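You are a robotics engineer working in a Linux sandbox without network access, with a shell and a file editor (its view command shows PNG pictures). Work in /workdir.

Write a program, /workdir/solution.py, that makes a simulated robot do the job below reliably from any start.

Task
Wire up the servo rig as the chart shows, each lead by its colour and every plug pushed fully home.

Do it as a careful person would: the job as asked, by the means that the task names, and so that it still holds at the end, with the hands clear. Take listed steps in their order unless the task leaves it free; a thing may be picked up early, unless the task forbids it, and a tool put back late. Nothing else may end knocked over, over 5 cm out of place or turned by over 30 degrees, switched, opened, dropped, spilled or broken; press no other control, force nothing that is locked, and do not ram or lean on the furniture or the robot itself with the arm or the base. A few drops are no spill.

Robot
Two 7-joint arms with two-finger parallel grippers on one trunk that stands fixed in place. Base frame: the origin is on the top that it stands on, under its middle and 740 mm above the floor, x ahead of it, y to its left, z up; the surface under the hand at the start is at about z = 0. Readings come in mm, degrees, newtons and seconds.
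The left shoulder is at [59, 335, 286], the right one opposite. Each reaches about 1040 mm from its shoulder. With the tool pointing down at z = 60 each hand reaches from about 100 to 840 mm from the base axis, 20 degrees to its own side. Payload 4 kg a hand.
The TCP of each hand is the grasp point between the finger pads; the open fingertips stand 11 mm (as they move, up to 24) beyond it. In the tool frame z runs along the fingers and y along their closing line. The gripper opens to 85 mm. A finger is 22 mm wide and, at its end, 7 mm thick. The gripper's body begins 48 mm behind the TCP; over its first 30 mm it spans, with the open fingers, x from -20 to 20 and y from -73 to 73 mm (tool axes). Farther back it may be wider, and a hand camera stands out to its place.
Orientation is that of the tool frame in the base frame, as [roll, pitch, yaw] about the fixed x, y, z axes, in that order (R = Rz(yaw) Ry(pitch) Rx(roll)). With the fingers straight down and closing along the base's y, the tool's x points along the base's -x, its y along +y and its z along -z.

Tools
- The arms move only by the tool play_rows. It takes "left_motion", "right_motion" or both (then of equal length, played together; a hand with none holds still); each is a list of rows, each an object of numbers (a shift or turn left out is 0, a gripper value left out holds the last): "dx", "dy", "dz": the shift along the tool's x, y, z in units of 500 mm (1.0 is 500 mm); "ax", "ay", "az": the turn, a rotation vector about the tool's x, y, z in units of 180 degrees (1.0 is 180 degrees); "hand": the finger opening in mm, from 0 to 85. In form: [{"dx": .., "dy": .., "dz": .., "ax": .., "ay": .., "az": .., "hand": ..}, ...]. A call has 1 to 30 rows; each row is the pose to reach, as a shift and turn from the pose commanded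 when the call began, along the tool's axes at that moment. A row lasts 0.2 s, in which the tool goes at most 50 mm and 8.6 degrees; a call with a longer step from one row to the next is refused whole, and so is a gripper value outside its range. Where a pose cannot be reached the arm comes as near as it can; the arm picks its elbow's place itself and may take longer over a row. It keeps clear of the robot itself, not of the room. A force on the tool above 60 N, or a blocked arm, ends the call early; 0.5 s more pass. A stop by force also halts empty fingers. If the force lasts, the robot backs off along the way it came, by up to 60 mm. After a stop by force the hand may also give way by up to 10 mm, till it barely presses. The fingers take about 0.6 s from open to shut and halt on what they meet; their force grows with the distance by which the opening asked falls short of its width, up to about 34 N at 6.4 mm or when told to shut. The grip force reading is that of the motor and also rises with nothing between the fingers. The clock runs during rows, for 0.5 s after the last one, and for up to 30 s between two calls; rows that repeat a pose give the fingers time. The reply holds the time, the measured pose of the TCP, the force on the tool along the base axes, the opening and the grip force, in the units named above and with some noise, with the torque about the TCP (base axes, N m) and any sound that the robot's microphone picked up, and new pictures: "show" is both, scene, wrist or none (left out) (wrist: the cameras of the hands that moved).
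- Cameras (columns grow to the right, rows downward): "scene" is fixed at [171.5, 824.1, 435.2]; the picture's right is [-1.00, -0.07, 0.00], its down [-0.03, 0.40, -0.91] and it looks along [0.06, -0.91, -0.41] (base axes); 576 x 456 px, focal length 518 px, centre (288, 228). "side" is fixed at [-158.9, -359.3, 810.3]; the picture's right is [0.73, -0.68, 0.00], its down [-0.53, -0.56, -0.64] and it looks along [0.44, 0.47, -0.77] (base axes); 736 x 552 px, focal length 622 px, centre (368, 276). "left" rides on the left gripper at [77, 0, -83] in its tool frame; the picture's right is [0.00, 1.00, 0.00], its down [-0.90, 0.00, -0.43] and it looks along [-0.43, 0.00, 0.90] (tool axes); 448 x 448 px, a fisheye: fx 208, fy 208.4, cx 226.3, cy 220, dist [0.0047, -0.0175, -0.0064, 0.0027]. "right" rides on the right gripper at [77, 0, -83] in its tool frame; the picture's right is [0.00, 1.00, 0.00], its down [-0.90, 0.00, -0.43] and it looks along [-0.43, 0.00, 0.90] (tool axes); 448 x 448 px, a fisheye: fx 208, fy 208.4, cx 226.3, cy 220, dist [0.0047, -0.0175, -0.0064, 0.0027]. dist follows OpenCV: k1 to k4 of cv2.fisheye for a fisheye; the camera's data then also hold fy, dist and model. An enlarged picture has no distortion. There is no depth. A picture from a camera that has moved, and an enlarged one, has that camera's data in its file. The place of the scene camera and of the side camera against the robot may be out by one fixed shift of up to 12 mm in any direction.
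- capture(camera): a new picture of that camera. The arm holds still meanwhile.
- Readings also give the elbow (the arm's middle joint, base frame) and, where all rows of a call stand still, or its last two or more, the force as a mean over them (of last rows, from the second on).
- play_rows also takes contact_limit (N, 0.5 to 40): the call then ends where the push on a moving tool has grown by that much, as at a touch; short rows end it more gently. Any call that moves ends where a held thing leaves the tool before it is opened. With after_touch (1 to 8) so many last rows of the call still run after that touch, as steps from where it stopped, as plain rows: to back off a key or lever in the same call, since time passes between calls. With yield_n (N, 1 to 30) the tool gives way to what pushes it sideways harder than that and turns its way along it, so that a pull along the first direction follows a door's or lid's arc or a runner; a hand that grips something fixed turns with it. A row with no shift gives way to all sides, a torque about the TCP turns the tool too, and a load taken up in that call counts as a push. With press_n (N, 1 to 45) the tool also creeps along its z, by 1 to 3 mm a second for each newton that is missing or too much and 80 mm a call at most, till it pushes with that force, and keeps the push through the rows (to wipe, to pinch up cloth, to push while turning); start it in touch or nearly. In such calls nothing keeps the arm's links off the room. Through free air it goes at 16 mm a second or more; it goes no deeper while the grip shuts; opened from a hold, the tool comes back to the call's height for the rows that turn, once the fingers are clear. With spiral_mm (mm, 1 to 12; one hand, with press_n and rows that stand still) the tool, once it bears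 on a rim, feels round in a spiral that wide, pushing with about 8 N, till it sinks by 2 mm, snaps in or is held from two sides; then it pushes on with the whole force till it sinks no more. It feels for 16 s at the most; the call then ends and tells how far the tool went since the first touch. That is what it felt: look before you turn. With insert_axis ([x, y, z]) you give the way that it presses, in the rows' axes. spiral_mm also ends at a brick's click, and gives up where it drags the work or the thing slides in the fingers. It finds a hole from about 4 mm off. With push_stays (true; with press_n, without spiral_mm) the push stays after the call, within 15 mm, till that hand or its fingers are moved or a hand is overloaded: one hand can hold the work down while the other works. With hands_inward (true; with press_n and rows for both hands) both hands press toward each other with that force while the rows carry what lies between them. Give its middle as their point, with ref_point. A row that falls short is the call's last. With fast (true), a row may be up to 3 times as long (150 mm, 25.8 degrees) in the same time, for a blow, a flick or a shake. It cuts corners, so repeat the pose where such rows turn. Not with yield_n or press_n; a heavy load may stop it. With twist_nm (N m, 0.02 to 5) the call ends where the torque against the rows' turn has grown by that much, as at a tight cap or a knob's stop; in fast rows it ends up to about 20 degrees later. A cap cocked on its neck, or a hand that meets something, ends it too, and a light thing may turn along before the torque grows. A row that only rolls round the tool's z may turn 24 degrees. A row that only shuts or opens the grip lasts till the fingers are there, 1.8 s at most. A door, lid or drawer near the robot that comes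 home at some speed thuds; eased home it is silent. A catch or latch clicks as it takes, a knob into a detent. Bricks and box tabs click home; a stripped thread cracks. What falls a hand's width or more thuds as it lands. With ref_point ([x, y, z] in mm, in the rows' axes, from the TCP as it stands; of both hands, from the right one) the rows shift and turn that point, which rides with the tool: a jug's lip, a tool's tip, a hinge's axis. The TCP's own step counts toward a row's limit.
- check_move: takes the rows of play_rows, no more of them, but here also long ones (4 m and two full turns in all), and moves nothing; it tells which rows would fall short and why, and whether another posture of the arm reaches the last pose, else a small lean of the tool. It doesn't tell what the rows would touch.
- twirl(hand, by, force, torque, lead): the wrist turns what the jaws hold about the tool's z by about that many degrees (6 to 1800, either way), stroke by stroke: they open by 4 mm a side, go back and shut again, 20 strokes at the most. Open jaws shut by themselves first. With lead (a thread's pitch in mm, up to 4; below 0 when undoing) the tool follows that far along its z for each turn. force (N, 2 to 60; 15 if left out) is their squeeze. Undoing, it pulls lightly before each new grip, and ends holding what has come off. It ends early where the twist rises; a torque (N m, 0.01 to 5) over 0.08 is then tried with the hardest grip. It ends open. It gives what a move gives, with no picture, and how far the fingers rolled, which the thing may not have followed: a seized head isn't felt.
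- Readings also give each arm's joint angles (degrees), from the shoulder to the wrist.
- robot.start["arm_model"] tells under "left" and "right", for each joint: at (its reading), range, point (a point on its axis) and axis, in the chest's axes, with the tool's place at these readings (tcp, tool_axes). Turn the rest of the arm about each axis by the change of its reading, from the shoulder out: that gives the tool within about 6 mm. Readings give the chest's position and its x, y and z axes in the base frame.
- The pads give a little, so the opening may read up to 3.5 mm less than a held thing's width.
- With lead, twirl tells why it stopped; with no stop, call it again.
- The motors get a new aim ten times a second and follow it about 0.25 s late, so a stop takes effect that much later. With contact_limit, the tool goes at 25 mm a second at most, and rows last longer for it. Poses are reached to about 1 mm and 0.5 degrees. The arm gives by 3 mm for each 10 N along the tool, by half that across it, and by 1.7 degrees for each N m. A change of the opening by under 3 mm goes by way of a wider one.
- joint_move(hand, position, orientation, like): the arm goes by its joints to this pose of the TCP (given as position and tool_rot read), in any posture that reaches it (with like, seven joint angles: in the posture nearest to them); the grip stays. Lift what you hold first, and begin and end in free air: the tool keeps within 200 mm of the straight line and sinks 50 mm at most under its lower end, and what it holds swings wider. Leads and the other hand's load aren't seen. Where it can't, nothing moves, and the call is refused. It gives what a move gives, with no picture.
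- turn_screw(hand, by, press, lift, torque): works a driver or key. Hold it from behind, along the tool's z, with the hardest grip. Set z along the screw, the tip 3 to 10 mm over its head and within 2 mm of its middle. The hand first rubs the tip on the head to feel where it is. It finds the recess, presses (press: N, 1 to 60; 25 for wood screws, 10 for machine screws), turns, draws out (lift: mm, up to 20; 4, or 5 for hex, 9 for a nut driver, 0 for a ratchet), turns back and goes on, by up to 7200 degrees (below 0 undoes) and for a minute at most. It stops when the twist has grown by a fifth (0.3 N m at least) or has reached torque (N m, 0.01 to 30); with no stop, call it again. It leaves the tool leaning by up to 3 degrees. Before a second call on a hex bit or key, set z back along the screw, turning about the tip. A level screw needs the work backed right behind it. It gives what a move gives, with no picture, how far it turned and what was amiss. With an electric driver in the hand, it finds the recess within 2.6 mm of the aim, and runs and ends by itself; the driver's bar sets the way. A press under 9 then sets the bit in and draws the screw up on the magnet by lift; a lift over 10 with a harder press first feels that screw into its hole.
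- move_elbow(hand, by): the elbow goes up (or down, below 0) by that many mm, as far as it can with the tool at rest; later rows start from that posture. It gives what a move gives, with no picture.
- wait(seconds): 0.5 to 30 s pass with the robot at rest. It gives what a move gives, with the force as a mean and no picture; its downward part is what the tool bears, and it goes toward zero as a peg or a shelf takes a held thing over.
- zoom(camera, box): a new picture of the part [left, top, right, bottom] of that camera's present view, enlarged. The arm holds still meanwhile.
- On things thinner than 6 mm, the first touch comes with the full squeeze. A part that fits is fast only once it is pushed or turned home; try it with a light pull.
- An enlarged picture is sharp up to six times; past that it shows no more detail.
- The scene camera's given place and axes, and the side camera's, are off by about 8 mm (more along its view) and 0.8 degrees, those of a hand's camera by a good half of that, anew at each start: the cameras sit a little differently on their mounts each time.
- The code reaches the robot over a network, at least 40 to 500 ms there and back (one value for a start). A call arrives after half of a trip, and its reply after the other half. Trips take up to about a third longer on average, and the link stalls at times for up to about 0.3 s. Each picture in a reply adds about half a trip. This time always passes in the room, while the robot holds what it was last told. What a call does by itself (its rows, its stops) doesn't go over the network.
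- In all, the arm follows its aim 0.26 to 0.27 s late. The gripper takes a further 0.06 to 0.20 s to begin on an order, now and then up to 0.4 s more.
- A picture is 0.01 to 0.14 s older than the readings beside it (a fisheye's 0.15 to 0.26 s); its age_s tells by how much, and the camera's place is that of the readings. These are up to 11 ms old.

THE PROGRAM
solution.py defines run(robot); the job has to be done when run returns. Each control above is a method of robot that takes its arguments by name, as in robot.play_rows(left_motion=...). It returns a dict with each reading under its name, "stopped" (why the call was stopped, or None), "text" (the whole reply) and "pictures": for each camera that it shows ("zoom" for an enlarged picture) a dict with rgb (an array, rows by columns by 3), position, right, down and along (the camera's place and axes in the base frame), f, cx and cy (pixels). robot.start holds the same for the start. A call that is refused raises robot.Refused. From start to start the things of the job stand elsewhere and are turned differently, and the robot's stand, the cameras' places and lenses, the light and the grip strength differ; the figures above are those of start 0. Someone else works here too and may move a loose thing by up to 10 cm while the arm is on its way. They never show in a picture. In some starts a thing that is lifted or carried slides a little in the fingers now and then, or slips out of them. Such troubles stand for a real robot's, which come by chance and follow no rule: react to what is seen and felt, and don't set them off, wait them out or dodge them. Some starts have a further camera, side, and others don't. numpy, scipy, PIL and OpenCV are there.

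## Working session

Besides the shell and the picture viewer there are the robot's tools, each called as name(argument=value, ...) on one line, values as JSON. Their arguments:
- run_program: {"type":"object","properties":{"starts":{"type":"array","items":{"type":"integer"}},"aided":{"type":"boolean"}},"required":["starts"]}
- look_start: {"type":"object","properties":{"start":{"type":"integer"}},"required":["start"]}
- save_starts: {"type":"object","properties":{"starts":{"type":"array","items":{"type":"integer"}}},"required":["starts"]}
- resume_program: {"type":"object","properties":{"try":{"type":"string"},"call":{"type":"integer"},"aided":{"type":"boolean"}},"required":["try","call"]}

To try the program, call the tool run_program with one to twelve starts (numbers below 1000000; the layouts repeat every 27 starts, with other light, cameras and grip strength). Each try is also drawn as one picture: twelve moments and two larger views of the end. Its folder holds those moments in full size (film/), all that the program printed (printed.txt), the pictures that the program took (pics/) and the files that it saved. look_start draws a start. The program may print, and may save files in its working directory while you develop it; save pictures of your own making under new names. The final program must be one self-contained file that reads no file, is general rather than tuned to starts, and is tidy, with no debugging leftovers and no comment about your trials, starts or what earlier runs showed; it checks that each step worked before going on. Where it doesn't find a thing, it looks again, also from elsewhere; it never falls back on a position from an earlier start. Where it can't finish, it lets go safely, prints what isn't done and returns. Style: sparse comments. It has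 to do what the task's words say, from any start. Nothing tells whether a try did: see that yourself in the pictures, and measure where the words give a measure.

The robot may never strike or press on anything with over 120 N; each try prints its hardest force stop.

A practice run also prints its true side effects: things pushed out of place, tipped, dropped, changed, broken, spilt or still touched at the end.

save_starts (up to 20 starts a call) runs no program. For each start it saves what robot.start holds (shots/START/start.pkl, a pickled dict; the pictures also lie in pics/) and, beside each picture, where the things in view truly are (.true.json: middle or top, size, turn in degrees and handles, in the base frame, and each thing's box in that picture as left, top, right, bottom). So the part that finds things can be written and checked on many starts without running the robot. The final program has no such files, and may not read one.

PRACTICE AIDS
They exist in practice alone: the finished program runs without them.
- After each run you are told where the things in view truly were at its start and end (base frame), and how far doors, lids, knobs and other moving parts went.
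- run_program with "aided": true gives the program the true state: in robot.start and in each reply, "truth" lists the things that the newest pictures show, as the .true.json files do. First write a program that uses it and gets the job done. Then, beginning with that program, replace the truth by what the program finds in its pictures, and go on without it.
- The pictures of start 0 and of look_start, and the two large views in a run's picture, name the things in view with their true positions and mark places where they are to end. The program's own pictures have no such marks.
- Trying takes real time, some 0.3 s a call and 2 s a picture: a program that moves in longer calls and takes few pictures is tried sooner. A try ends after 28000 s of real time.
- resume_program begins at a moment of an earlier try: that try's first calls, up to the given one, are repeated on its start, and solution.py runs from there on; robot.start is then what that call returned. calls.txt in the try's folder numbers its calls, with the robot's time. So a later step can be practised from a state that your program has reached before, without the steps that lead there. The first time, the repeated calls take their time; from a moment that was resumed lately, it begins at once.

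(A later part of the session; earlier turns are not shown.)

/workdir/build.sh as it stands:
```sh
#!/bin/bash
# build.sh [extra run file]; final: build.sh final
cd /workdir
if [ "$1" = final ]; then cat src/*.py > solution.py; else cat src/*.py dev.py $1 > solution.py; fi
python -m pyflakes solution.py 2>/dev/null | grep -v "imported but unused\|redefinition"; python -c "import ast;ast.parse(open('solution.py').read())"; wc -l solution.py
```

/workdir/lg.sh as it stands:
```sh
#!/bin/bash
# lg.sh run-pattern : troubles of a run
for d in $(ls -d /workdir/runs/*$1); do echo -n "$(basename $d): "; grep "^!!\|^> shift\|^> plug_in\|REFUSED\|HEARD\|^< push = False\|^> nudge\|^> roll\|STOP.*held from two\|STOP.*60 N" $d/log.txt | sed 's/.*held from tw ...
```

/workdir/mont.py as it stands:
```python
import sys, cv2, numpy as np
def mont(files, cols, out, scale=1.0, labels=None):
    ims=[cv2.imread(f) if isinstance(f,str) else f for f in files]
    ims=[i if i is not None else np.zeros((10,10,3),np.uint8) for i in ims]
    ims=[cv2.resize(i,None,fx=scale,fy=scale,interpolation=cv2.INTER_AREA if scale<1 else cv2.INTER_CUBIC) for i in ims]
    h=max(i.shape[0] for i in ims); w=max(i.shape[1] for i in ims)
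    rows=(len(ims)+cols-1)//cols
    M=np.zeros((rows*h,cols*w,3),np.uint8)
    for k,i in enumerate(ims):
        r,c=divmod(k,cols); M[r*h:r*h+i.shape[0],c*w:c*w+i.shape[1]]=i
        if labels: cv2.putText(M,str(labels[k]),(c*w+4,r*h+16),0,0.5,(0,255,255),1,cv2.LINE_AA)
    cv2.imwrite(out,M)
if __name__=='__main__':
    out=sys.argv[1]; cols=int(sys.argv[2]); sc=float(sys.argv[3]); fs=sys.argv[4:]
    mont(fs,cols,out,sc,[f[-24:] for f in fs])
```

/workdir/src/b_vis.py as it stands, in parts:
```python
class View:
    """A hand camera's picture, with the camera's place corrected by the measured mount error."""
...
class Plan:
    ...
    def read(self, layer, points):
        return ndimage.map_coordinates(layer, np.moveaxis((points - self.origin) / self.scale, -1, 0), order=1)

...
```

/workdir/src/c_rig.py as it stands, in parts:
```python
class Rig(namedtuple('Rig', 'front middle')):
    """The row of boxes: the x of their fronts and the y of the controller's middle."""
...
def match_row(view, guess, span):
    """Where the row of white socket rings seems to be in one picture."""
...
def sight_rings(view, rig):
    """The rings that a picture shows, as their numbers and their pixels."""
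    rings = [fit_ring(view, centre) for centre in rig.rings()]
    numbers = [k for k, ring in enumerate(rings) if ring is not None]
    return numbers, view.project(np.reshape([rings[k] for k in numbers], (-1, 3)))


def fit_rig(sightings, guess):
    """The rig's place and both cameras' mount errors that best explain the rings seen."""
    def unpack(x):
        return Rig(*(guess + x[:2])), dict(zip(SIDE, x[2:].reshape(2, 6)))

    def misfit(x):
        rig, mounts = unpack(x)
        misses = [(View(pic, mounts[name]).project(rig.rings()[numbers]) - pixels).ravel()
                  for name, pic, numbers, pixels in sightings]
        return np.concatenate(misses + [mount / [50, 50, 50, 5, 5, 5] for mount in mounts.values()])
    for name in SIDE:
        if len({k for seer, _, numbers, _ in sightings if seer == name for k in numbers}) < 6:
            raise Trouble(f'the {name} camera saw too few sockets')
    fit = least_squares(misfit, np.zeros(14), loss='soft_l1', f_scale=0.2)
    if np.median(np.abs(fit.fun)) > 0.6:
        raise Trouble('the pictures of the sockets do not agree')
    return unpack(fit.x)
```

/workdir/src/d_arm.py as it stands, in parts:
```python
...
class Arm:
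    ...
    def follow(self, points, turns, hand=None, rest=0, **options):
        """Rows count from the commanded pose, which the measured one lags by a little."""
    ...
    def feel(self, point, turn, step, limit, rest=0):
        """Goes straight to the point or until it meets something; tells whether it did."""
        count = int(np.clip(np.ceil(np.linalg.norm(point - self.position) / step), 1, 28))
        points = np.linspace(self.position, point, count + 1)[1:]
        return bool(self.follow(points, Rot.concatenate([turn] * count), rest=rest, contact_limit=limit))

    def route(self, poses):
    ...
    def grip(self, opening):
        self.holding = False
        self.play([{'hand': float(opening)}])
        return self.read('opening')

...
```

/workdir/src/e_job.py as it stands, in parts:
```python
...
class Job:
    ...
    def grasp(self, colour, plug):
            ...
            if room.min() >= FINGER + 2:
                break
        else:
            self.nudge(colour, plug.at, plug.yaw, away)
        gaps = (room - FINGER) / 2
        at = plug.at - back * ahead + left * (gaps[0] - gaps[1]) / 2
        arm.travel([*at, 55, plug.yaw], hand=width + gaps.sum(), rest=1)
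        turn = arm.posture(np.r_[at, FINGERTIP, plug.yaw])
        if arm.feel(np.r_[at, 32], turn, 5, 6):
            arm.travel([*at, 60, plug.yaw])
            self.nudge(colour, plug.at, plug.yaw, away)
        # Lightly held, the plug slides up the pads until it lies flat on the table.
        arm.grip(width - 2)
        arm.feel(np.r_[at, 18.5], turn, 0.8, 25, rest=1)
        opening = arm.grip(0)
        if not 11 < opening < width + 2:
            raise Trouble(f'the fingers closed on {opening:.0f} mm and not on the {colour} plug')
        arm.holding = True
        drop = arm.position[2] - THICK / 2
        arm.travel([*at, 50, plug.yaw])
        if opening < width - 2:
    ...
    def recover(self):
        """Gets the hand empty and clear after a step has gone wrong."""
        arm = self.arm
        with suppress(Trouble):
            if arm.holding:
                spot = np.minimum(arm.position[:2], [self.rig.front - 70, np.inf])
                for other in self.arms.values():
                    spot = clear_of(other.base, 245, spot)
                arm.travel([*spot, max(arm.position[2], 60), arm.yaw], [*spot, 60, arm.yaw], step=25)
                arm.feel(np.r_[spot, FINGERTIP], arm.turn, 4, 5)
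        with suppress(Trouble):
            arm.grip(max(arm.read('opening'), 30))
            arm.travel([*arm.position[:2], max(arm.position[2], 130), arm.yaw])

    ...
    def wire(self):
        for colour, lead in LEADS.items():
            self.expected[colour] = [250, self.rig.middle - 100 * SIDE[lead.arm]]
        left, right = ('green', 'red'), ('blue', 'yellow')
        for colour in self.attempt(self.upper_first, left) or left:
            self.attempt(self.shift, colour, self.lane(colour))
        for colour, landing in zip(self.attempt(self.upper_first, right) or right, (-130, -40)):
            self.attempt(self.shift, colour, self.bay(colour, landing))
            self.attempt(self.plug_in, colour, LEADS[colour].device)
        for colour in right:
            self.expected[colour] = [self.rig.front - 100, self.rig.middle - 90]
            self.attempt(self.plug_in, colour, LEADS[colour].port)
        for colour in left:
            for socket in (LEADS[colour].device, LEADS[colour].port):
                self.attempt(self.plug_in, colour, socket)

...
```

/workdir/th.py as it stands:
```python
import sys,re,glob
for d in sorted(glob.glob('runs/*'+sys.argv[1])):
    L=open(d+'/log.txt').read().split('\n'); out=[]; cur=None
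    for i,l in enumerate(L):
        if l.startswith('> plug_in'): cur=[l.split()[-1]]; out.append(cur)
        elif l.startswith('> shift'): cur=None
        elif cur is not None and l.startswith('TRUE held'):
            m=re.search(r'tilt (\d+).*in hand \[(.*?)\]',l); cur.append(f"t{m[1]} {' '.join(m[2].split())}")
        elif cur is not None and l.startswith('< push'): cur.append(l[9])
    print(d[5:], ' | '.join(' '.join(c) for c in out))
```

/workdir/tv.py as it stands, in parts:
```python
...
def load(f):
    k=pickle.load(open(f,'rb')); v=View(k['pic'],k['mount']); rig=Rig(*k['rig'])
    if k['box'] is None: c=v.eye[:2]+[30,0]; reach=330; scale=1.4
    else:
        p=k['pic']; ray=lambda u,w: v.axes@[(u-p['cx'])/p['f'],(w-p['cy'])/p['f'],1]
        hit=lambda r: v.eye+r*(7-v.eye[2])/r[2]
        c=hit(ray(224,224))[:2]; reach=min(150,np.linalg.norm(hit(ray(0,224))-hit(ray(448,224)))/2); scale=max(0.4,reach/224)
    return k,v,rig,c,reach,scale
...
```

```bash
cd /workdir && python th.py '027_*' | head -150; ls runs | tail -15; ls runs/$(ls runs | tail -1) | head -20
```

```text
027_start2704 COMPUTER t88 -0.2 0.4 17. T | JOYSTICK | JOYSTICK | JOYSTICK t90 -4. 0.2 17.7 T | DATA | DATA | DATA t90 -2.2 0.3 16.8 T | STICK t90 -3.6 0.4 16.8 T | SERVO t79 -2.4 0.5 15.1 F | SERVO t90 -3. 0.4 16.8 T | MOTOR t89 -6.5 -0.2 16.8 T | POWER t86 -1.4 -1.1 15.6 T | DC t90 -4.5 -0.8 17.2 T
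027_start2736 COMPUTER t90 -2.3 0.3 17.7 T | JOYSTICK t86 -3.3 0.3 16.4 T | DATA t89 -1.4 0.1 16.7 T | STICK t89 -5.4 -0. 16.9 T | SERVO t90 -5.5 -0.4 17. T | MOTOR t90 -3.9 -0.1 17.3 T | POWER t88 -3.9 -0.4 16.8 T | DC t90 -3.6 0.2 16.9 T
027_start2755 JOYSTICK t90 -3.3 0.3 17.2 T | COMPUTER t90 -0.5 -0.3 17.2 T | DATA t90 -2.7 0.6 17. T | STICK t90 -4.9 0. 17.7 T | SERVO t89 -4.4 -0.2 16.3 T | MOTOR t85 -2.7 0.4 16.3 F | MOTOR t76 -3.6 0. 14.3 F | MOTOR | MOTOR t89 -3.9 0.5 17.7 T | POWER t90 -1.1 -0.5 16.9 T | DC t89 -1.9 -0.4 17.1 T
027_start2783 COMPUTER t90 -0.6 0.3 17.5 T | JOYSTICK | JOYSTICK t88 -0.9 -0.1 17.3 T | DATA t90 0.7 0.3 20.5 T | STICK t90 -6.8 -0.1 17.7 T | SERVO t90 -3.3 -0.5 16.9 T | MOTOR t90 -4. -0.1 16.6 T | POWER t90 -2.9 -0.8 17.7 T | DC t90 -2.3 1.3 17.4 T
027_start2814 COMPUTER t90 -0.8 0.7 17.8 T | JOYSTICK t90 -4. 0.4 16.8 T | DATA t90 -3.2 -0.4 17.4 T | STICK t90 -6.1 -0.2 17.2 T | SERVO t87 -1.9 0. 17.4 T | MOTOR t90 -5.1 -0.4 13.7 T | POWER t90 -0.5 0.3 17.2 T | DC t90 -2.5 -0.2 17.7 T
027_start2842 COMPUTER t90 -0.9 -0.6 17.7 T | JOYSTICK t88 -2.9 0.2 17.1 T | DATA t89 -0.1 0.3 17.5 T | STICK t89 -3.5 -0.2 18. T | SERVO t85 -1.9 -0.6 15.8 F | SERVO t90 -2.9 0.3 17.5 T | MOTOR t89 -5. -0.7 19.6 T | POWER t90 -2.9 -0.1 17.2 T | DC t90 -3.7 -0.1 17.3 T
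027_start2875 COMPUTER t90 0. 0. 17.1 T | JOYSTICK t86 -2.8 -0.2 16.8 T | DATA t90 -1. -0.1 16.5 T | STICK t90 -4.9 0.1 17. T | SERVO t90 -5.8 -0.4 16.8 T | MOTOR t90 -4.7 -0.5 16.7 T | POWER t89 -3.8 0.4 17.5 T | DC t90 -3.1 0.2 17.4 T
027_start2905 COMPUTER t90 0.9 0.1 16.5 T | JOYSTICK t88 -2.8 -0.4 17.3 T | DATA t90 -1.7 -0.4 17.4 T | STICK t90 -4.9 -0.3 17.6 T | SERVO t82 -1.8 0.1 14.9 F | SERVO t90 -6.1 -0.2 17.6 T | MOTOR t90 -5.3 0.2 17.7 T | POWER t90 0.6 -0.1 17.1 T | DC t90 -0.6 0. 17. T
027_start2933 COMPUTER t78 -1.6 0.2 14.9 F | COMPUTER t90 -1.5 -0.5 17. T | JOYSTICK t90 -3.7 -0.4 17.5 T | DATA t90 -2.2 0.3 16.9 T | STICK t90 -5. 0.4 17.1 T | SERVO t84 -3.6 -0.1 16. F | SERVO t90 -3.3 -0.1 17.9 T | MOTOR t90 -6. 0.3 17.3 T | POWER t90 -2.6 0.1 16.5 T | DC t90 -2.9 0.4 17.4 T
027_start2962 JOYSTICK t90 -2.4 -0.2 17.5 T | COMPUTER t90 -1.1 0.3 17.1 T | DATA t89 -0.5 -0.3 17.2 T | STICK t92 -2.9 0.3 17.7 T | SERVO t90 -3.5 -0.1 16.7 T | MOTOR t90 -4.8 -0.4 17. T | POWER t89 0.7 0.2 17.1 T | DC t90 -1.5 0.4 17.2 T
027_start2990 JOYSTICK t90 -4.1 0.7 17.6 T | COMPUTER t90 -1.1 0.3 17.7 T | DATA t90 -1.5 -0.6 17.4 T | STICK t90 -5.5 -0.1 17. T | SERVO t85 -4.1 0.3 16. F | SERVO t89 -2.1 0.1 17.5 T | MOTOR t89 -6.6 0. 17. T | POWER t89 -1.4 0.2 17.5 T | DC t89 -3.2 -0.3 17.6 T
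027_start3018 COMPUTER t89 -0.3 -0.5 16.9 T | JOYSTICK t90 -3. -0.4 17.5 T | DATA t90 -3.6 0.2 17.6 T | STICK t90 -4.7 -0.3 16.7 T | SERVO t87 -2.5 0.4 16. T | MOTOR t89 -3.8 -0. 17.7 T | POWER t90 -1.8 -0.1 16.9 T | DC t90 -1.9 -0. 17.6 T
024_start4
025_start4
026_start4
027_start2704
027_start2736
027_start2755
027_start2783
027_start2814
027_start2842
027_start2875
027_start2905
027_start2933
027_start2962
027_start2990
027_start3018
calls.txt
film
film.png
k001.pkl
k002.pkl
k003.pkl
k004.pkl
k005.pkl
k006.pkl
k007.pkl
k008.pkl
k009.pkl
k010.pkl
k011.pkl
k012.pkl
k013.pkl
k014.pkl
k015.pkl
k016.pkl
k017.pkl
```

```bash
cd /workdir && cat tv.py && cat > tc.py <<'EOF'
exec(open('/workdir/tv.py').read())
import sys
for d in sorted(glob.glob('runs/'+sys.argv[1])):
    K=[pickle.load(open(f'{d}/k{n:03d}.pkl','rb')) for n in range(1,10)]
    guess=match_row(View(K[0]['pic']),Rig(430,0),150); S=[]
    for k in K[1:]:
        v=View(k['pic']); S.append((k['arm'],k['pic'],*sight_rings(v,match_row(v,guess,18))))
    try: r,m=fit_rig(S,guess)
    except Trouble as t: print(d,t); continue
    S2=[(n,p,*sight_rings(View(p,m[n]),r)) for n,p,_,_ in S]
    r2,m2=fit_rig(S2,guess)
    print(d[9:],np.array(guess),[''.join(map(str,s[2])) for s in S],np.round(r,2))
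    print('          ',[''.join(map(str,s[2])) for s in S2],np.round(r2,2), np.round(m2['left']-m['left'],2), np.round(m2['right']-m['right'],2))
EOF
sed -i 's/for k in numbers}) < 6:/for k in numbers}) < 4:/' src/c_rig.py && ./build.sh && python tc.py '027_*'
```

```text
import sys,pickle,time,glob
exec(''.join(open(f).read() for f in sorted(glob.glob('/workdir/src/*.py'))))
from mont import mont
np.set_printoptions(precision=1,suppress=True,linewidth=200)
COL={'red':(0,0,255),'green':(0,255,0),'blue':(255,0,0),'yellow':(0,255,255)}
def draw(P,found=None):
    im=P.rgb[...,::-1].copy(); m=np.zeros_like(im,np.float32)+40*P.seen[...,None]
    for c,l in P.layers.items(): m+=l[...,None]*COL[c]
    m=m.clip(0,255).astype(np.uint8)
    for c,F in (found or {}).items():
        for p in F:
            a=((p.at-P.origin)/P.scale)[::-1]; b=((p.at+25*heading(p.yaw)-P.origin)/P.scale)[::-1]
            cv2.line(m,tuple(a.round().astype(int)),tuple(b.round().astype(int)),(255,255,255),1)
    return im[::-1,::-1].copy(),m[::-1,::-1].copy()
def load(f):
    k=pickle.load(open(f,'rb')); v=View(k['pic'],k['mount']); rig=Rig(*k['rig'])
    if k['box'] is None: c=v.eye[:2]+[30,0]; reach=330; scale=1.4
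    else:
        p=k['pic']; ray=lambda u,w: v.axes@[(u-p['cx'])/p['f'],(w-p['cy'])/p['f'],1]
        hit=lambda r: v.eye+r*(7-v.eye[2])/r[2]
        c=hit(ray(224,224))[:2]; reach=min(150,np.linalg.norm(hit(ray(0,224))-hit(ray(448,224)))/2); scale=max(0.4,reach/224)
    return k,v,rig,c,reach,scale
def body(t):
    col=t['name'].split()[0]; yaw=t['yaw']+90
    return col,np.array(t['centre'][:2])+heading(yaw)*(t['size'][2]/2-LEADS[col].pin-13),wrap(yaw)
903 solution.py
start2704 [445.  36.] ['3457', '23456', '23567', '34', '14', '123456', '123567', '23457'] [445.5  40.1]
           ['47', '23456', '23567', '', '14', '123456', '123567', '23457'] [445.6  40. ] [-0.  0. -0.  0. -0.  0.] [-0.3  0.4 -0.1  0.1  0.   0. ]
start2736 [442. -60.] ['2347', '23456', '123567', '356', '347', '23456', '23567', '12346'] [444.7 -60.5]
           ['247', '23456', '123567', '356', '13', '23456', '123567', '1346'] [445.  -60.4] [-0.5 -0.4 -0.3 -0.1  0.1 -0. ] [ 0.1  0.1 -0.2  0.   0.  -0. ]
start2755 [442.  36.] ['13457', '23456', '12356', '134567', '1456', '23456', '123567', '23467'] [444.3  39.8]
           ['3457', '23456', '123567', '13456', '1456', '123456', '123567', '234567'] [444.5  39.9] [-0.   0.2 -0.   0.   0.  -0. ] [ 0.2 -0.1 -0.3 -0.  -0.  -0. ]
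start2783 [436.  39.] ['47', '23456', '12356', '13457', '456', '23456', '2356', '23456'] [444.6  39.7]
           ['47', '23456', '123567', '34567', '145', '23456', '123567', '2345'] [444.6  39.7] [ 0.6  0.5  0.2  0.1 -0.1  0. ] [ 0.4 -0.1 -0.1 -0.  -0.1 -0. ]
start2814 [445.  39.] ['347', '23456', '123567', '1234567', '5', '3456', '2356', '23467'] [444.3  40.1]
           ['347', '23456', '123567', '1234567', '145', '23456', '123567', '23467'] [444.4  40.3] [-0.2 -0.2  0.3 -0.1  0.1 -0.1] [ 0.  -0.2 -0.  -0.   0.  -0. ]
start2842 [451.  48.] ['47', '23457', '123567', '12456', '1345', '123456', '123567', '1234567'] [445.   39.7]
           ['347', '23457', '123567', '123456', '134', '123456', '123567', '1234567'] [444.9  39.7] [ 0.  -0.   0.1  0.   0.  -0. ] [ 0.1 -0.2  0.1 -0.  -0.  -0. ]
start2875 [448.  45.] ['37', '23456', '123567', '13457', '1345', '23456', '123567', '1234567'] [445.1  39.5]
           ['37', '23456', '123567', '13457', '1345', '23456', '123567', '1234567'] [445.1  39.6] [-0.  0. -0.  0.  0. -0.] [ 0. -0. -0. -0. -0. -0.]
start2905 [451.  39.] ['345', '234567', '23567', '12347', '15', '23456', '123567', '1234567'] [444.4  40.1]
           ['3457', '23456', '123567', '123467', '15', '23456', '123567', '1234567'] [444.4  40.1] [ 0.1 -0.   0.   0.  -0.  -0. ] [ 0.1 -0.1  0.1  0.  -0.  -0. ]
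start2933 [454.  48.] ['', '2345', '2356', '35', '135', '23456', '12356', '1356'] [445.5  40.4]
           ['7', '2345', '23567', '35', '135', '2456', '12356', '1356'] [445.2  40.4] [-0.1 -0.4  0.2 -0.   0.   0. ] [-1.6  0.5  0.2  0.1  0.3  0.1]
start2962 [439.  39.] ['247', '23456', '123567', '12358', '146', '23456', '123567', '1234567'] [444.9  39.9]
           ['247', '23456', '123567', '1235', '146', '23456', '123567', '1234567'] [444.8  40. ] [ 0.2  0.1  0.1  0.  -0.  -0. ] [-0.2 -0.1  0.1 -0.   0.1 -0. ]
start2990 [451.  42.] ['237', '234567', '123567', '123456', '45', '23456', '123567', '23456'] [444.9  40.1]
           ['2347', '23456', '123567', '123456', '145', '23456', '123567', '234568'] [445.  40.] [ 0.3  0.1 -0.2  0.  -0.1  0. ] [-0.   0.2  0.   0.  -0.   0.1]
start3018 [394.  -6.] ['2347', '23457', '123567', '1347', '134', '123456', '123567', '234567'] [394.8  -9.9]
           ['2347', '23457', '123567', '1347', '134', '123456', '123567', '234567'] [394.8  -9.8] [-0.1 -0.  -0.  -0.   0.  -0. ] [-0.   0.1 -0.   0.   0.  -0. ]
```

```bash
cd /workdir && python - <<'EOF'
import re
def sub(f,a,b):
    s=open(f).read(); assert s.count(a)==1,(f,a,s.count(a)); open(f,'w').write(s.replace(a,b))
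sub('src/c_rig.py',"if len({k for seer, _, numbers, _ in sightings if seer == name for k in numbers}) < 4:","if sum(len(numbers) for seer, _, numbers, _ in sightings if seer == name) < 9:")
sub('src/e_job.py',"arm.grip(max(arm.read('opening'), 30))","arm.grip(np.clip(arm.read('opening'), 30, 85))")
sub('src/e_job.py',"(-130, -40)):","(-100, -10)):")
sub('src/d_arm.py','''        """Goes straight to the point or until it meets something; tells whether it did."""
        count = int(np.clip(np.ceil(np.linalg.norm(point - self.position) / step), 1, 28))
        points = np.linspace(self.position, point, count + 1)[1:]
        return bool(self.follow(points, Rot.concatenate([turn] * count), rest=rest, contact_limit=limit))
''','''        """Goes straight to the point, turning in the first half, or until it meets something; tells whether it did."""
        count = int(np.clip(np.ceil(np.linalg.norm(point - self.position) / step), 4, 28))
        share = np.arange(1, count + 1) / count
        points = self.position + np.outer(share, point - self.position)
        turns = Slerp([0, 1], Rot.concatenate([self.turn, turn]))(np.minimum(2 * share, 1))
        return bool(self.follow(points, turns, rest=rest, contact_limit=limit))
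''')
sub('src/e_job.py','''        if arm.feel(np.r_[at, 32], turn, 5, 6):
''','''        nose_down = Rot.from_rotvec(np.r_[10 * left, 0], degrees=True) * turn
        if arm.feel(np.r_[at + 3.5 * ahead, 32], nose_down, 5, 6):
''')
sub('src/e_job.py','''        # Lightly held, the plug slides up the pads until it lies flat on the table.
''','''        # Lightly held, the plug has its nose lifted and slides up the pads until it lies flat on the table.
''')
EOF
./build.sh
```

```text
906 solution.py
```

run_program(starts=[3059,3088,3116,3158,3191,3213,3243,3272,3306,3335,3363,3398], aided=true)

```text
start 3059: the program ran to its end; ended at 687 s after 331 calls; force stops 0; side effects: none; picture: runs/028_start3059/film.png
truly, at the start (base frame, mm): red lead middle [192.0, -156.0, 3.0]; red plug middle [167.0, -10.0, 7.0], turned 1.0 degrees; red plug middle [211.0, -9.0, 7.0], turned 1.0 degrees; yellow lead middle [336.0, 354.0, 3.0]; yellow plug middle [239.0, 239.0, 7.0], turned 148.0 degrees; yellow plug middle [276.0, 216.0, 7.0], turned 148.0 degrees; green lead middle [383.0, -243.0, 3.0]; green plug middle [352.0, -65.0, 7.0], turned 3.0 degrees; green plug middle [396.0, -63.0, 7.0], turned 3.0 degrees; blue lead middle [396.0, 275.0, 3.0]; blue plug middle [350.0, 136.0, 7.0], turned 168.0 degrees; blue plug middle [393.0, 127.0, 7.0], turned 168.0 degrees; purple t-shirt middle [617.0, 550.0, 345.0]; wiring chart middle [629.0, 56.0, 161.0], turned -90.0 degrees
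truly, at the end (base frame, mm): red lead middle [297.0, 197.0, 19.0]; red plug middle [431.0, 240.0, 30.0], turned -90.0 degrees; red plug middle [431.0, 130.0, 30.0], turned 90.0 degrees; yellow lead middle [294.0, -70.0, 10.0]; yellow plug middle [434.0, -160.0, 30.0], turned -90.0 degrees; yellow plug middle [433.0, 40.0, 30.0], turned -90.0 degrees; green lead middle [309.0, 178.0, 15.0]; green plug middle [433.0, 350.0, 30.0], turned 48.0 degrees; green plug middle [433.0, -5.0, 30.0], turned 90.0 degrees; blue lead middle [295.0, -171.0, 9.0]; blue plug middle [431.0, -275.0, 30.0], turned -90.0 degrees; blue plug middle [431.0, -50.0, 30.0], turned -90.0 degrees; purple t-shirt middle [617.0, 550.0, 345.0]
All eight plugs are home.

start 3088: the program ran to its end; ended at 570 s after 292 calls; force stops 0; side effects: none; picture: runs/028_start3088/film.png
truly, at the start (base frame, mm): red lead middle [191.0, -178.0, 3.0]; red plug middle [209.0, -31.0, 7.0], turned -16.0 degrees; red plug middle [252.0, -43.0, 7.0], turned -16.0 degrees; yellow lead middle [199.0, 228.0, 3.0]; yellow plug middle [181.0, 78.0, 7.0], turned -178.0 degrees; yellow plug middle [225.0, 80.0, 7.0], turned -178.0 degrees; green lead middle [283.0, -262.0, 3.0]; green plug middle [307.0, -83.0, 7.0], turned -15.0 degrees; green plug middle [349.0, -94.0, 7.0], turned -15.0 degrees; blue lead middle [293.0, 202.0, 3.0]; blue plug middle [299.0, 54.0, 7.0], turned -169.0 degrees; blue plug middle [342.0, 62.0, 7.0], turned -169.0 degrees; wiring chart middle [625.0, -91.0, 161.0], turned -90.0 degrees; purple t-shirt middle [617.0, 500.0, 345.0]; light switch rocker middle [734.0, -500.0, 403.0], turned to 7.0 degrees (shut -7.0, open 7.0)
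truly, at the end (base frame, mm): red lead middle [297.0, 150.0, 18.0]; red plug middle [431.0, 190.0, 29.0], turned -90.0 degrees; red plug middle [431.0, 80.0, 30.0], turned 90.0 degrees; yellow lead middle [293.0, -119.0, 11.0]; yellow plug middle [434.0, -210.0, 30.0], turned -90.0 degrees; yellow plug middle [433.0, -10.0, 30.0], turned -90.0 degrees; green lead middle [308.0, 129.0, 11.0]; green plug middle [433.0, 300.0, 30.0], turned -90.0 degrees; green plug middle [433.0, -55.0, 30.0], turned 90.0 degrees; blue lead middle [296.0, -217.0, 9.0]; blue plug middle [431.0, -325.0, 30.0], turned -90.0 degrees; blue plug middle [431.0, -100.0, 30.0], turned -90.0 degrees; purple t-shirt middle [617.0, 500.0, 345.0]
truly, parts that move: light switch rocker turns from -7 (shut) to 7 (open) degrees: 7 at the start, 7 to 7 on the way, 7 at the end
All eight plugs are home.

start 3116: the program ran to its end; ended at 625 s after 292 calls; force stops 0; side effects: none; picture: runs/028_start3116/film.png
truly, at the start (base frame, mm): red lead middle [238.0, -231.0, 3.0]; red plug middle [227.0, -83.0, 7.0], turned -4.0 degrees; red plug middle [271.0, -86.0, 7.0], turned -4.0 degrees; yellow lead middle [273.0, 215.0, 3.0]; yellow plug middle [228.0, 71.0, 7.0], turned 171.0 degrees; yellow plug middle [271.0, 64.0, 7.0], turned 171.0 degrees; green lead middle [377.0, -252.0, 3.0]; green plug middle [371.0, -90.0, 7.0], turned 22.0 degrees; green plug middle [411.0, -74.0, 7.0], turned 22.0 degrees; blue lead middle [379.0, 156.0, 3.0]; blue plug middle [314.0, 23.0, 7.0], turned 162.0 degrees; blue plug middle [356.0, 9.0, 7.0], turned 162.0 degrees; wiring chart middle [642.0, 40.0, 161.0], turned -90.0 degrees; purple t-shirt middle [618.0, 550.0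, 345.0]
truly, at the end (base frame, mm): red lead middle [298.0, 199.0, 20.0]; red plug middle [431.0, 240.0, 30.0], turned -90.0 degrees; red plug middle [431.0, 130.0, 30.0], turned 90.0 degrees; yellow lead middle [294.0, -71.0, 10.0]; yellow plug middle [433.0, -160.0, 30.0], turned -90.0 degrees; yellow plug middle [433.0, 40.0, 30.0], turned -90.0 degrees; green lead middle [309.0, 183.0, 11.0]; green plug middle [433.0, 350.0, 30.0], turned -90.0 degrees; green plug middle [433.0, -5.0, 30.0], turned 90.0 degrees; blue lead middle [296.0, -166.0, 9.0]; blue plug middle [431.0, -275.0, 30.0], turned -90.0 degrees; blue plug middle [431.0, -50.0, 30.0], turned -90.0 degrees
truly, parts that move: light switch rocker turns from -7 (shut) to 7 (open) degrees: 7 at the start, 7 to 7 on the way, 7 at the end
All eight plugs are home.

start 3158: the program ran to its end; ended at 665 s after 300 calls; force stops 0; side effects: none; picture: runs/028_start3158/film.png
truly, at the start (base frame, mm): red lead middle [246.0, -363.0, 3.0]; red plug middle [225.0, -216.0, 7.0], turned 0.0 degrees; red plug middle [269.0, -216.0, 7.0], turned 0.0 degrees; yellow lead middle [298.0, 229.0, 3.0]; yellow plug middle [253.0, 82.0, 7.0], turned 169.0 degrees; yellow plug middle [297.0, 82.0, 7.0], turned 179.0 degrees; green lead middle [326.0, -260.0, 3.0]; green plug middle [299.0, -81.0, 7.0], turned 1.0 degrees; green plug middle [343.0, -80.0, 7.0], turned 1.0 degrees; blue lead middle [367.0, 213.0, 4.0]; blue plug middle [364.0, 66.0, 7.0], turned -172.0 degrees; blue plug middle [407.0, 69.0, 7.0], turned -172.0 degrees; wiring chart middle [633.0, -48.0, 161.0], turned -91.0 degrees; purple t-shirt middle [617.0, 450.0, 345.0]
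truly, at the end (base frame, mm): red lead middle [298.0, 101.0, 19.0]; red plug middle [431.0, 140.0, 30.0], turned -90.0 degrees; red plug middle [431.0, 30.0, 30.0], turned 90.0 degrees; yellow lead middle [293.0, -166.0, 11.0]; yellow plug middle [433.0, -260.0, 30.0], turned -90.0 degrees; yellow plug middle [434.0, -60.0, 30.0], turned -90.0 degrees; green lead middle [307.0, 79.0, 11.0]; green plug middle [433.0, 250.0, 30.0], turned -90.0 degrees; green plug middle [433.0, -105.0, 30.0], turned 90.0 degrees; blue lead middle [296.0, -270.0, 9.0]; blue plug middle [431.0, -375.0, 30.0], turned -90.0 degrees; blue plug middle [431.0, -150.0, 30.0], turned -90.0 degrees
All eight plugs are home.

start 3191: the program ran to its end; ended at 648 s after 301 calls; force stops 0; side effects: none; picture: runs/028_start3191/film.png
truly, at the start (base frame, mm): red lead middle [249.0, -244.0, 4.0]; red plug middle [156.0, -135.0, 7.0], turned 24.0 degrees; red plug middle [190.0, -103.0, 7.0], turned 31.0 degrees; yellow lead middle [203.0, 302.0, 3.0]; yellow plug middle [164.0, 156.0, 7.0], turned 174.0 degrees; yellow plug middle [208.0, 151.0, 7.0], turned 174.0 degrees; green lead middle [222.0, -307.0, 3.0]; green plug middle [254.0, -136.0, 7.0], turned -27.0 degrees; green plug middle [311.0, -141.0, 7.0], turned -13.0 degrees; blue lead middle [282.0, 142.0, 3.0]; blue plug middle [278.0, -6.0, 7.0], turned -173.0 degrees; blue plug middle [321.0, -1.0, 7.0], turned -173.0 degrees; wiring chart middle [593.0, -10.0, 161.0], turned -90.0 degrees; purple t-shirt middle [567.0, 500.0, 345.0]
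truly, at the end (base frame, mm): red lead middle [247.0, 150.0, 18.0]; red plug middle [381.0, 190.0, 30.0], turned -90.0 degrees; red plug middle [381.0, 80.0, 30.0], turned 90.0 degrees; yellow lead middle [244.0, -120.0, 10.0]; yellow plug middle [383.0, -210.0, 30.0], turned -90.0 degrees; yellow plug middle [383.0, -10.0, 30.0], turned -90.0 degrees; green lead middle [258.0, 129.0, 11.0]; green plug middle [383.0, 300.0, 30.0], turned -90.0 degrees; green plug middle [383.0, -55.0, 30.0], turned 90.0 degrees; blue lead middle [245.0, -215.0, 10.0]; blue plug middle [381.0, -325.0, 31.0], turned -91.0 degrees; blue plug middle [381.0, -100.0, 30.0], turned -90.0 degrees
All eight plugs are home.

start 3213: the program ran to its end; ended at 658 s after 297 calls; force stops 0; side effects: none; picture: runs/028_start3213/film.png
truly, at the start (base frame, mm): red lead middle [257.0, -244.0, 3.0]; red plug middle [175.0, -120.0, 7.0], turned 20.0 degrees; red plug middle [216.0, -101.0, 7.0], turned 23.0 degrees; yellow lead middle [197.0, 208.0, 3.0]; yellow plug middle [186.0, 57.0, 7.0], turned -175.0 degrees; yellow plug middle [230.0, 61.0, 7.0], turned -175.0 degrees; green lead middle [248.0, -156.0, 4.0]; green plug middle [273.0, 23.0, 7.0], turned -17.0 degrees; green plug middle [315.0, 11.0, 7.0], turned -10.0 degrees; blue lead middle [329.0, 331.0, 3.0]; blue plug middle [273.0, 193.0, 7.0], turned 166.0 degrees; blue plug middle [316.0, 183.0, 7.0], turned 166.0 degrees; purple t-shirt middle [568.0, 550.0, 345.0]; wiring chart middle [580.0, 97.0, 161.0], turned -88.0 degrees
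truly, at the end (base frame, mm): red lead middle [247.0, 199.0, 18.0]; red plug middle [381.0, 240.0, 31.0], turned -90.0 degrees; red plug middle [381.0, 130.0, 29.0], turned 90.0 degrees; yellow lead middle [244.0, -70.0, 10.0]; yellow plug middle [383.0, -160.0, 30.0], turned -90.0 degrees; yellow plug middle [383.0, 40.0, 30.0], turned -90.0 degrees; green lead middle [257.0, 180.0, 11.0]; green plug middle [383.0, 350.0, 30.0], turned -90.0 degrees; green plug middle [383.0, -5.0, 30.0], turned 89.0 degrees; blue lead middle [246.0, -166.0, 9.0]; blue plug middle [381.0, -275.0, 30.0], turned -90.0 degrees; blue plug middle [381.0, -50.0, 30.0], turned -90.0 degrees; purple t-shirt middle [568.0, 550.0, 345.0]
All eight plugs are home.

start 3243: the program ran to its end; ended at 589 s after 297 calls; force stops 0; side effects: none; picture: runs/028_start3243/film.png
truly, at the start (base frame, mm): red lead middle [201.0, -184.0, 3.0]; red plug middle [185.0, -36.0, 7.0], turned -3.0 degrees; red plug middle [229.0, -38.0, 7.0], turned -3.0 degrees; yellow lead middle [240.0, 219.0, 4.0]; yellow plug middle [189.0, 74.0, 7.0], turned 177.0 degrees; yellow plug middle [241.0, 70.0, 7.0], turned 166.0 degrees; green lead middle [373.0, -238.0, 3.0]; green plug middle [372.0, -73.0, 7.0], turned 16.0 degrees; green plug middle [414.0, -61.0, 7.0], turned 16.0 degrees; blue lead middle [269.0, 136.0, 4.0]; blue plug middle [341.0, 6.0, 7.0], turned -143.0 degrees; blue plug middle [376.0, 33.0, 7.0], turned -144.0 degrees; wiring chart middle [642.0, 40.0, 161.0], turned -90.0 degrees; purple t-shirt middle [617.0, 550.0, 345.0]
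truly, at the end (base frame, mm): red lead middle [298.0, 200.0, 19.0]; red plug middle [431.0, 240.0, 30.0], turned -90.0 degrees; red plug middle [431.0, 130.0, 30.0], turned 90.0 degrees; yellow lead middle [294.0, -71.0, 10.0]; yellow plug middle [434.0, -160.0, 30.0], turned -90.0 degrees; yellow plug middle [433.0, 40.0, 30.0], turned -90.0 degrees; green lead middle [311.0, 186.0, 11.0]; green plug middle [433.0, 350.0, 30.0], turned -90.0 degrees; green plug middle [433.0, -5.0, 30.0], turned 111.0 degrees; blue lead middle [296.0, -169.0, 10.0]; blue plug middle [431.0, -275.0, 30.0], turned -90.0 degrees; blue plug middle [431.0, -50.0, 30.0], turned -90.0 degrees; purple t-shirt middle [617.0, 550.0, 345.0]
truly, parts that move: light switch rocker turns from -7 (shut) to 7 (open) degrees: 7 at the start, 7 to 7 on the way, 7 at the end
All eight plugs are home.

start 3272: the program ran to its end; ended at 684 s after 299 calls; force stops 1, the hardest at 60 N; side effects: none; picture: runs/028_start3272/film.png
truly, at the start (base frame, mm): red lead middle [249.0, -244.0, 4.0]; red plug middle [156.0, -135.0, 7.0], turned 24.0 degrees; red plug middle [190.0, -103.0, 7.0], turned 31.0 degrees; yellow lead middle [203.0, 302.0, 3.0]; yellow plug middle [165.0, 156.0, 7.0], turned 174.0 degrees; yellow plug middle [208.0, 151.0, 7.0], turned 174.0 degrees; green lead middle [222.0, -307.0, 3.0]; green plug middle [254.0, -136.0, 7.0], turned -27.0 degrees; green plug middle [311.0, -141.0, 7.0], turned -13.0 degrees; blue lead middle [282.0, 142.0, 3.0]; blue plug middle [278.0, -6.0, 7.0], turned -173.0 degrees; blue plug middle [321.0, -1.0, 7.0], turned -173.0 degrees; wiring chart middle [592.0, -10.0, 161.0], turned -90.0 degrees;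 purple t-shirt middle [568.0, 500.0, 345.0]; light switch rocker middle [684.0, -500.0, 403.0], turned to 7.0 degrees (shut -7.0, open 7.0)
truly, at the end (base frame, mm): red lead middle [263.0, 177.0, 19.0]; red plug middle [381.0, 80.0, 30.0], turned 90.0 degrees; red plug middle [381.0, 190.0, 30.0], turned 90.0 degrees; yellow lead middle [244.0, -120.0, 10.0]; yellow plug middle [383.0, -210.0, 30.0], turned -90.0 degrees; yellow plug middle [383.0, -10.0, 30.0], turned -90.0 degrees; green lead middle [259.0, 131.0, 12.0]; green plug middle [383.0, 300.0, 30.0], turned -90.0 degrees; green plug middle [383.0, -55.0, 30.0], turned 90.0 degrees; blue lead middle [246.0, -215.0, 9.0]; blue plug middle [381.0, -325.0, 30.0], turned -90.0 degrees; blue plug middle [381.0, -100.0, 30.0], turned -90.0 degrees; purple t-shirt middle [568.0, 500.0, 345.0]
truly, parts that move: light switch rocker turns from -7 (shut) to 7 (open) degrees: 7 at the start, 7 to 7 on the way, 7 at the end
All eight plugs are home.

start 3306: the program ran to its end; ended at 722 s after 357 calls; force stops 0; side effects: none; picture: runs/028_start3306/film.png
truly, at the start (base frame, mm): red lead middle [265.0, -351.0, 3.0]; red plug middle [241.0, -204.0, 7.0], turned 1.0 degrees; red plug middle [285.0, -204.0, 7.0], turned 1.0 degrees; yellow lead middle [275.0, 34.0, 3.0]; yellow plug middle [209.0, -94.0, 7.0], turned 149.0 degrees; yellow plug middle [246.0, -117.0, 7.0], turned 149.0 degrees; green lead middle [318.0, -275.0, 3.0]; green plug middle [309.0, -96.0, 7.0], turned -38.0 degrees; green plug middle [344.0, -123.0, 7.0], turned -38.0 degrees; blue lead middle [355.0, 168.0, 3.0]; blue plug middle [340.0, 21.0, 7.0], turned -177.0 degrees; blue plug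 middle [383.0, 23.0, 7.0], turned -177.0 degrees; wiring chart middle [631.0, -61.0, 161.0], turned -91.0 degrees; purple t-shirt middle [618.0, 450.0, 345.0]
truly, at the end (base frame, mm): red lead middle [298.0, 101.0, 18.0]; red plug middle [431.0, 140.0, 30.0], turned -90.0 degrees; red plug middle [431.0, 30.0, 30.0], turned 90.0 degrees; yellow lead middle [296.0, -182.0, 10.0]; yellow plug middle [433.0, -260.0, 30.0], turned -90.0 degrees; yellow plug middle [433.0, -60.0, 30.0], turned -90.0 degrees; green lead middle [311.0, 82.0, 13.0]; green plug middle [433.0, 250.0, 30.0], turned -33.0 degrees; green plug middle [433.0, -105.0, 30.0], turned 89.0 degrees; blue lead middle [296.0, -271.0, 9.0]; blue plug middle [431.0, -375.0, 30.0], turned -90.0 degrees; blue plug middle [431.0, -150.0, 30.0], turned -90.0 degrees
All eight plugs are home.

start 3335: the program ran to its end; ended at 548 s after 297 calls; force stops 0; side effects: none; picture: runs/028_start3335/film.png
truly, at the start (base frame, mm): red lead middle [126.0, -113.0, 3.0]; red plug middle [190.0, 21.0, 7.0], turned -34.0 degrees; red plug middle [227.0, -4.0, 7.0], turned -34.0 degrees; yellow lead middle [238.0, 330.0, 3.0]; yellow plug middle [158.0, 202.0, 7.0], turned 157.0 degrees; yellow plug middle [198.0, 185.0, 7.0], turned 157.0 degrees; green lead middle [257.0, -245.0, 3.0]; green plug middle [294.0, -68.0, 7.0], turned -19.0 degrees; green plug middle [336.0, -82.0, 7.0], turned -19.0 degrees; blue lead middle [242.0, 185.0, 7.0]; blue plug middle [281.0, 42.0, 7.0], turned -152.0 degrees; blue plug middle [320.0, 62.0, 7.0], turned -152.0 degrees; purple t-shirt middle [567.0, 550.0, 345.0]; wiring chart middle [578.0, 46.0, 161.0], turned -90.0 degrees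; light switch rocker middle [684.0, -450.0, 403.0], turned to 7.0 degrees (shut -7.0, open 7.0)
truly, at the end (base frame, mm): red lead middle [248.0, 201.0, 18.0]; red plug middle [381.0, 240.0, 30.0], turned -90.0 degrees; red plug middle [381.0, 130.0, 30.0], turned 90.0 degrees; yellow lead middle [244.0, -69.0, 11.0]; yellow plug middle [383.0, -160.0, 30.0], turned -90.0 degrees; yellow plug middle [383.0, 40.0, 30.0], turned -90.0 degrees; green lead middle [258.0, 181.0, 11.0]; green plug middle [383.0, 350.0, 30.0], turned -90.0 degrees; green plug middle [383.0, -5.0, 30.0], turned 90.0 degrees; blue lead middle [245.0, -167.0, 9.0]; blue plug middle [381.0, -275.0, 30.0], turned -90.0 degrees; blue plug middle [381.0, -50.0, 30.0], turned -90.0 degrees; purple t-shirt middle [567.0, 550.0, 345.0]
truly, parts that move: light switch rocker turns from -7 (shut) to 7 (open) degrees: 7 at the start, 7 to 7 on the way, 7 at the end
All eight plugs are home.

start 3363: the program ran to its end; ended at 601 s after 296 calls; force stops 0; side effects: none; picture: runs/028_start3363/film.png
truly, at the start (base frame, mm): red lead middle [248.0, -244.0, 3.0]; red plug middle [214.0, -99.0, 7.0], turned 4.0 degrees; red plug middle [258.0, -96.0, 7.0], turned 4.0 degrees; yellow lead middle [218.0, 231.0, 3.0]; yellow plug middle [223.0, 80.0, 7.0], turned -170.0 degrees; yellow plug middle [266.0, 88.0, 7.0], turned -170.0 degrees; green lead middle [406.0, -370.0, 3.0]; green plug middle [349.0, -198.0, 7.0], turned 11.0 degrees; green plug middle [392.0, -190.0, 7.0], turned 11.0 degrees; blue lead middle [327.0, 239.0, 3.0]; blue plug middle [361.0, 94.0, 7.0], turned -158.0 degrees; blue plug middle [402.0, 110.0, 7.0], turned -158.0 degrees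; wiring chart middle [627.0, -47.0, 161.0], turned -89.0 degrees; purple t-shirt middle [617.0, 450.0, 345.0]
truly, at the end (base frame, mm): red lead middle [297.0, 98.0, 19.0]; red plug middle [431.0, 140.0, 30.0], turned -90.0 degrees; red plug middle [431.0, 30.0, 30.0], turned 90.0 degrees; yellow lead middle [293.0, -168.0, 11.0]; yellow plug middle [434.0, -260.0, 30.0], turned -90.0 degrees; yellow plug middle [433.0, -60.0, 30.0], turned -90.0 degrees; green lead middle [307.0, 77.0, 12.0]; green plug middle [433.0, 250.0, 30.0], turned -90.0 degrees; green plug middle [433.0, -105.0, 30.0], turned 90.0 degrees; blue lead middle [296.0, -271.0, 10.0]; blue plug middle [431.0, -375.0, 30.0], turned -90.0 degrees; blue plug middle [431.0, -150.0, 30.0], turned -90.0 degrees
All eight plugs are home.

start 3398: the program ran to its end; ended at 571 s after 297 calls; force stops 0; side effects: none; picture: runs/028_start3398/film.png
truly, at the start (base frame, mm): red lead middle [282.0, -160.0, 3.0]; red plug middle [237.0, -19.0, 7.0], turned 10.0 degrees; red plug middle [280.0, -11.0, 7.0], turned 10.0 degrees; yellow lead middle [316.0, 294.0, 3.0]; yellow plug middle [299.0, 144.0, 7.0], turned -178.0 degrees; yellow plug middle [342.0, 146.0, 7.0], turned -178.0 degrees; green lead middle [349.0, -321.0, 3.0]; green plug middle [325.0, -142.0, 7.0], turned 2.0 degrees; green plug middle [369.0, -142.0, 7.0], turned 0.0 degrees; blue lead middle [381.0, 152.0, 6.0]; blue plug middle [338.0, 11.0, 7.0], turned 175.0 degrees; blue plug middle [382.0, 7.0, 7.0], turned 175.0 degrees; wiring chart middle [636.0, -20.0, 161.0], turned -89.0 degrees; purple t-shirt middle [618.0, 500.0, 345.0]
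truly, at the end (base frame, mm): red lead middle [298.0, 151.0, 18.0]; red plug middle [431.0, 190.0, 30.0], turned -90.0 degrees; red plug middle [431.0, 80.0, 30.0], turned 90.0 degrees; yellow lead middle [294.0, -121.0, 10.0]; yellow plug middle [433.0, -210.0, 30.0], turned -90.0 degrees; yellow plug middle [433.0, -10.0, 30.0], turned -90.0 degrees; green lead middle [308.0, 130.0, 11.0]; green plug middle [433.0, 300.0, 30.0], turned -90.0 degrees; green plug middle [433.0, -55.0, 30.0], turned 90.0 degrees; blue lead middle [295.0, -218.0, 10.0]; blue plug middle [431.0, -325.0, 30.0], turned -90.0 degrees; blue plug middle [431.0, -100.0, 30.0], turned -90.0 degrees; purple t-shirt middle [618.0, 500.0, 345.0]
All eight plugs are home.
```

```bash
cd /workdir && ./lg.sh '028_*'; python th.py '028_*'
```

```text
028_start3059: +SERVO spiral |  < push = False |  !! plug_in the green plug did not go into SERVO | 
028_start3088: 
028_start3116: 
028_start3158: +SERVO spiral | 
028_start3191: +COMPUTER spiral | +POWER spiral | 
028_start3213: +POWER spiral | 
028_start3243: +MOTOR spiral | 
028_start3272: +DATA   #166 417s r 19 [342.4 -76.3  24.2] [ 180.    0. -166.] F [-1. -0.  2.] o 17.7 3.6 J [ 35  38  -9 1 | 
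028_start3306: +JOYSTICK spiral |  < push = False |  !! plug_in the yellow plug did not go into JOYSTICK | +SERVO spiral |  < push = False |  !! plug_in the green plug did not go into SERVO | +MOTOR spiral | 
028_start3335: +SERVO spiral | 
028_start3363: 
028_start3398: 
028_start3059 COMPUTER t90 -2.8 -0.7 17.8 T | JOYSTICK t90 -3.6 -0.3 16.5 T | DATA t90 -0.8 -0.2 17. T | STICK t90 -6.3 0.1 17.7 T | SERVO t87 -1.1 0.4 17. F | SERVO t90 -3.4 0.1 17.2 T | MOTOR t90 -4.3 0.4 18.4 T | POWER t89 -2.6 -0.3 17.1 T | DC t90 -2.2 0.1 17. T
028_start3088 COMPUTER t90 -2.2 0.5 17. T | JOYSTICK t90 -5.1 0.2 17.4 T | DATA t89 -2.8 -0.3 17.4 T | STICK t90 -5.7 0.2 17.1 T | SERVO t90 -2.6 0.1 16.5 T | MOTOR t90 -5.5 -0.3 16.1 T | POWER t90 -2. 0. 16.8 T | DC t90 -2.1 0.4 17.7 T
028_start3116 COMPUTER t90 -2.6 0.5 16.7 T | JOYSTICK t90 -5.9 -0.6 17.3 T | DATA t90 -0.3 0.2 17.1 T | STICK t90 -2.9 0.1 17.4 T | SERVO t89 -5.4 -0.3 17.2 T | MOTOR t89 -6. -0.5 16.6 T | POWER t90 -3.1 -0.4 17.1 T | DC t90 -2.8 -0.8 17.5 T
028_start3158 COMPUTER t90 -2. -0.4 17.2 T | JOYSTICK t89 -3.4 0. 17.4 T | DATA t89 -2.4 0.1 18. T | STICK t90 -6.5 -0.1 17.6 T | SERVO t89 -2.4 0.1 19.1 T | MOTOR t89 -3.3 0.1 18.8 T | POWER t90 -2.5 -0.1 17.3 T | DC t90 -1.7 0.4 18. T
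028_start3191 COMPUTER t89 -0.9 -0.1 16.6 T | JOYSTICK t90 -4.3 -0.2 18.2 T | DATA t89 -1.5 0.3 17.5 T | STICK t90 -5.4 0.3 18.1 T | SERVO t89 -3.5 -0.1 17.8 T | MOTOR t89 -6.1 0.1 17.9 T | POWER t90 -4.4 -0.1 17. T | DC t89 -0.8 0.2 17.2 T
028_start3213 COMPUTER t90 0.1 -0.3 17.1 T | JOYSTICK t90 -3.6 0.2 17.7 T | DATA t90 0.3 -0.1 17.2 T | STICK t89 -2.8 0.4 18.3 T | SERVO t89 -4.1 -0.3 18.9 T | MOTOR t90 -5.2 0.2 17.8 T | POWER t89 -3.9 -0.1 19.1 T | DC t90 -1.9 -0.6 17.6 T
028_start3243 COMPUTER t90 -2.8 0.4 18. T | JOYSTICK t90 -5.7 0.3 17.6 T | DATA t90 -1.8 0.5 17. T | STICK t89 -6.7 -0.1 16.8 T | SERVO t89 -3.7 0.6 18.3 T | MOTOR t90 -5.2 0.1 18.2 T | POWER t90 -3.9 -0.5 17.9 T | DC t89 -1.6 0. 17.1 T
028_start3272 COMPUTER t89 -2. -0.3 17.4 T | JOYSTICK t90 -3.4 0.2 17.4 T | DATA t90 -8.4 0.3 17.2 T | STICK t90 -3.1 -0.7 16.8 T | SERVO t86 -3.3 -0.4 15.6 T | MOTOR t90 -4.6 0.2 16.3 T | POWER t90 -3. 0.3 16.1 T | DC t90 -1.8 0.2 17.4 T
028_start3306 COMPUTER t89 -1.2 -0.2 17.3 T | JOYSTICK t89 -5.1 -0.3 17.4 F | JOYSTICK t89 -5.5 0.1 17.1 T | DATA t90 -2.3 0.1 17.6 T | STICK t89 -5.8 0. 17.8 T | SERVO t85 -2.7 0.3 16.8 F | SERVO t90 -3.8 0.3 17.6 T | MOTOR t89 -4.8 -0.3 16.9 T | POWER t89 -2.4 -0.6 18.2 T | DC t90 -2.2 0.4 18.1 T
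028_start3335 COMPUTER t89 0.1 0.3 17.3 T | JOYSTICK t90 -5.5 0.4 17.2 T | DATA t89 -0.6 0.2 17.4 T | STICK t89 -4.1 0.7 17.5 T | SERVO t90 -2.9 -0.5 17.1 T | MOTOR t90 -5.4 0.3 17.1 T | POWER t89 -2.5 -0.4 17.2 T | DC t90 -1.4 -0.1 17.3 T
028_start3363 COMPUTER t89 -1.6 0.6 17.2 T | JOYSTICK t90 -4.4 -0.4 17.3 T | DATA t90 -1.8 -0.4 17.6 T | STICK t89 -4.8 0.4 17.3 T | SERVO t89 -5.1 -0.5 18.2 T | MOTOR t90 -3.9 0.2 17.4 T | POWER t90 -4.1 -0.5 16.9 T | DC t90 -3.4 -0. 16.8 T
028_start3398 COMPUTER t90 -1.9 0.5 17.2 T | JOYSTICK t90 -3.5 0.5 17.1 T | DATA t89 -1.6 -0.2 17.5 T | STICK t89 -4.2 -0.1 17.7 T | SERVO t89 -2. 0.2 16.6 T | MOTOR t89 -3.6 -0.6 20. T | POWER t89 -2.2 -0.5 18.3 T | DC t90 -2.3 -0.2 17.5 T
```

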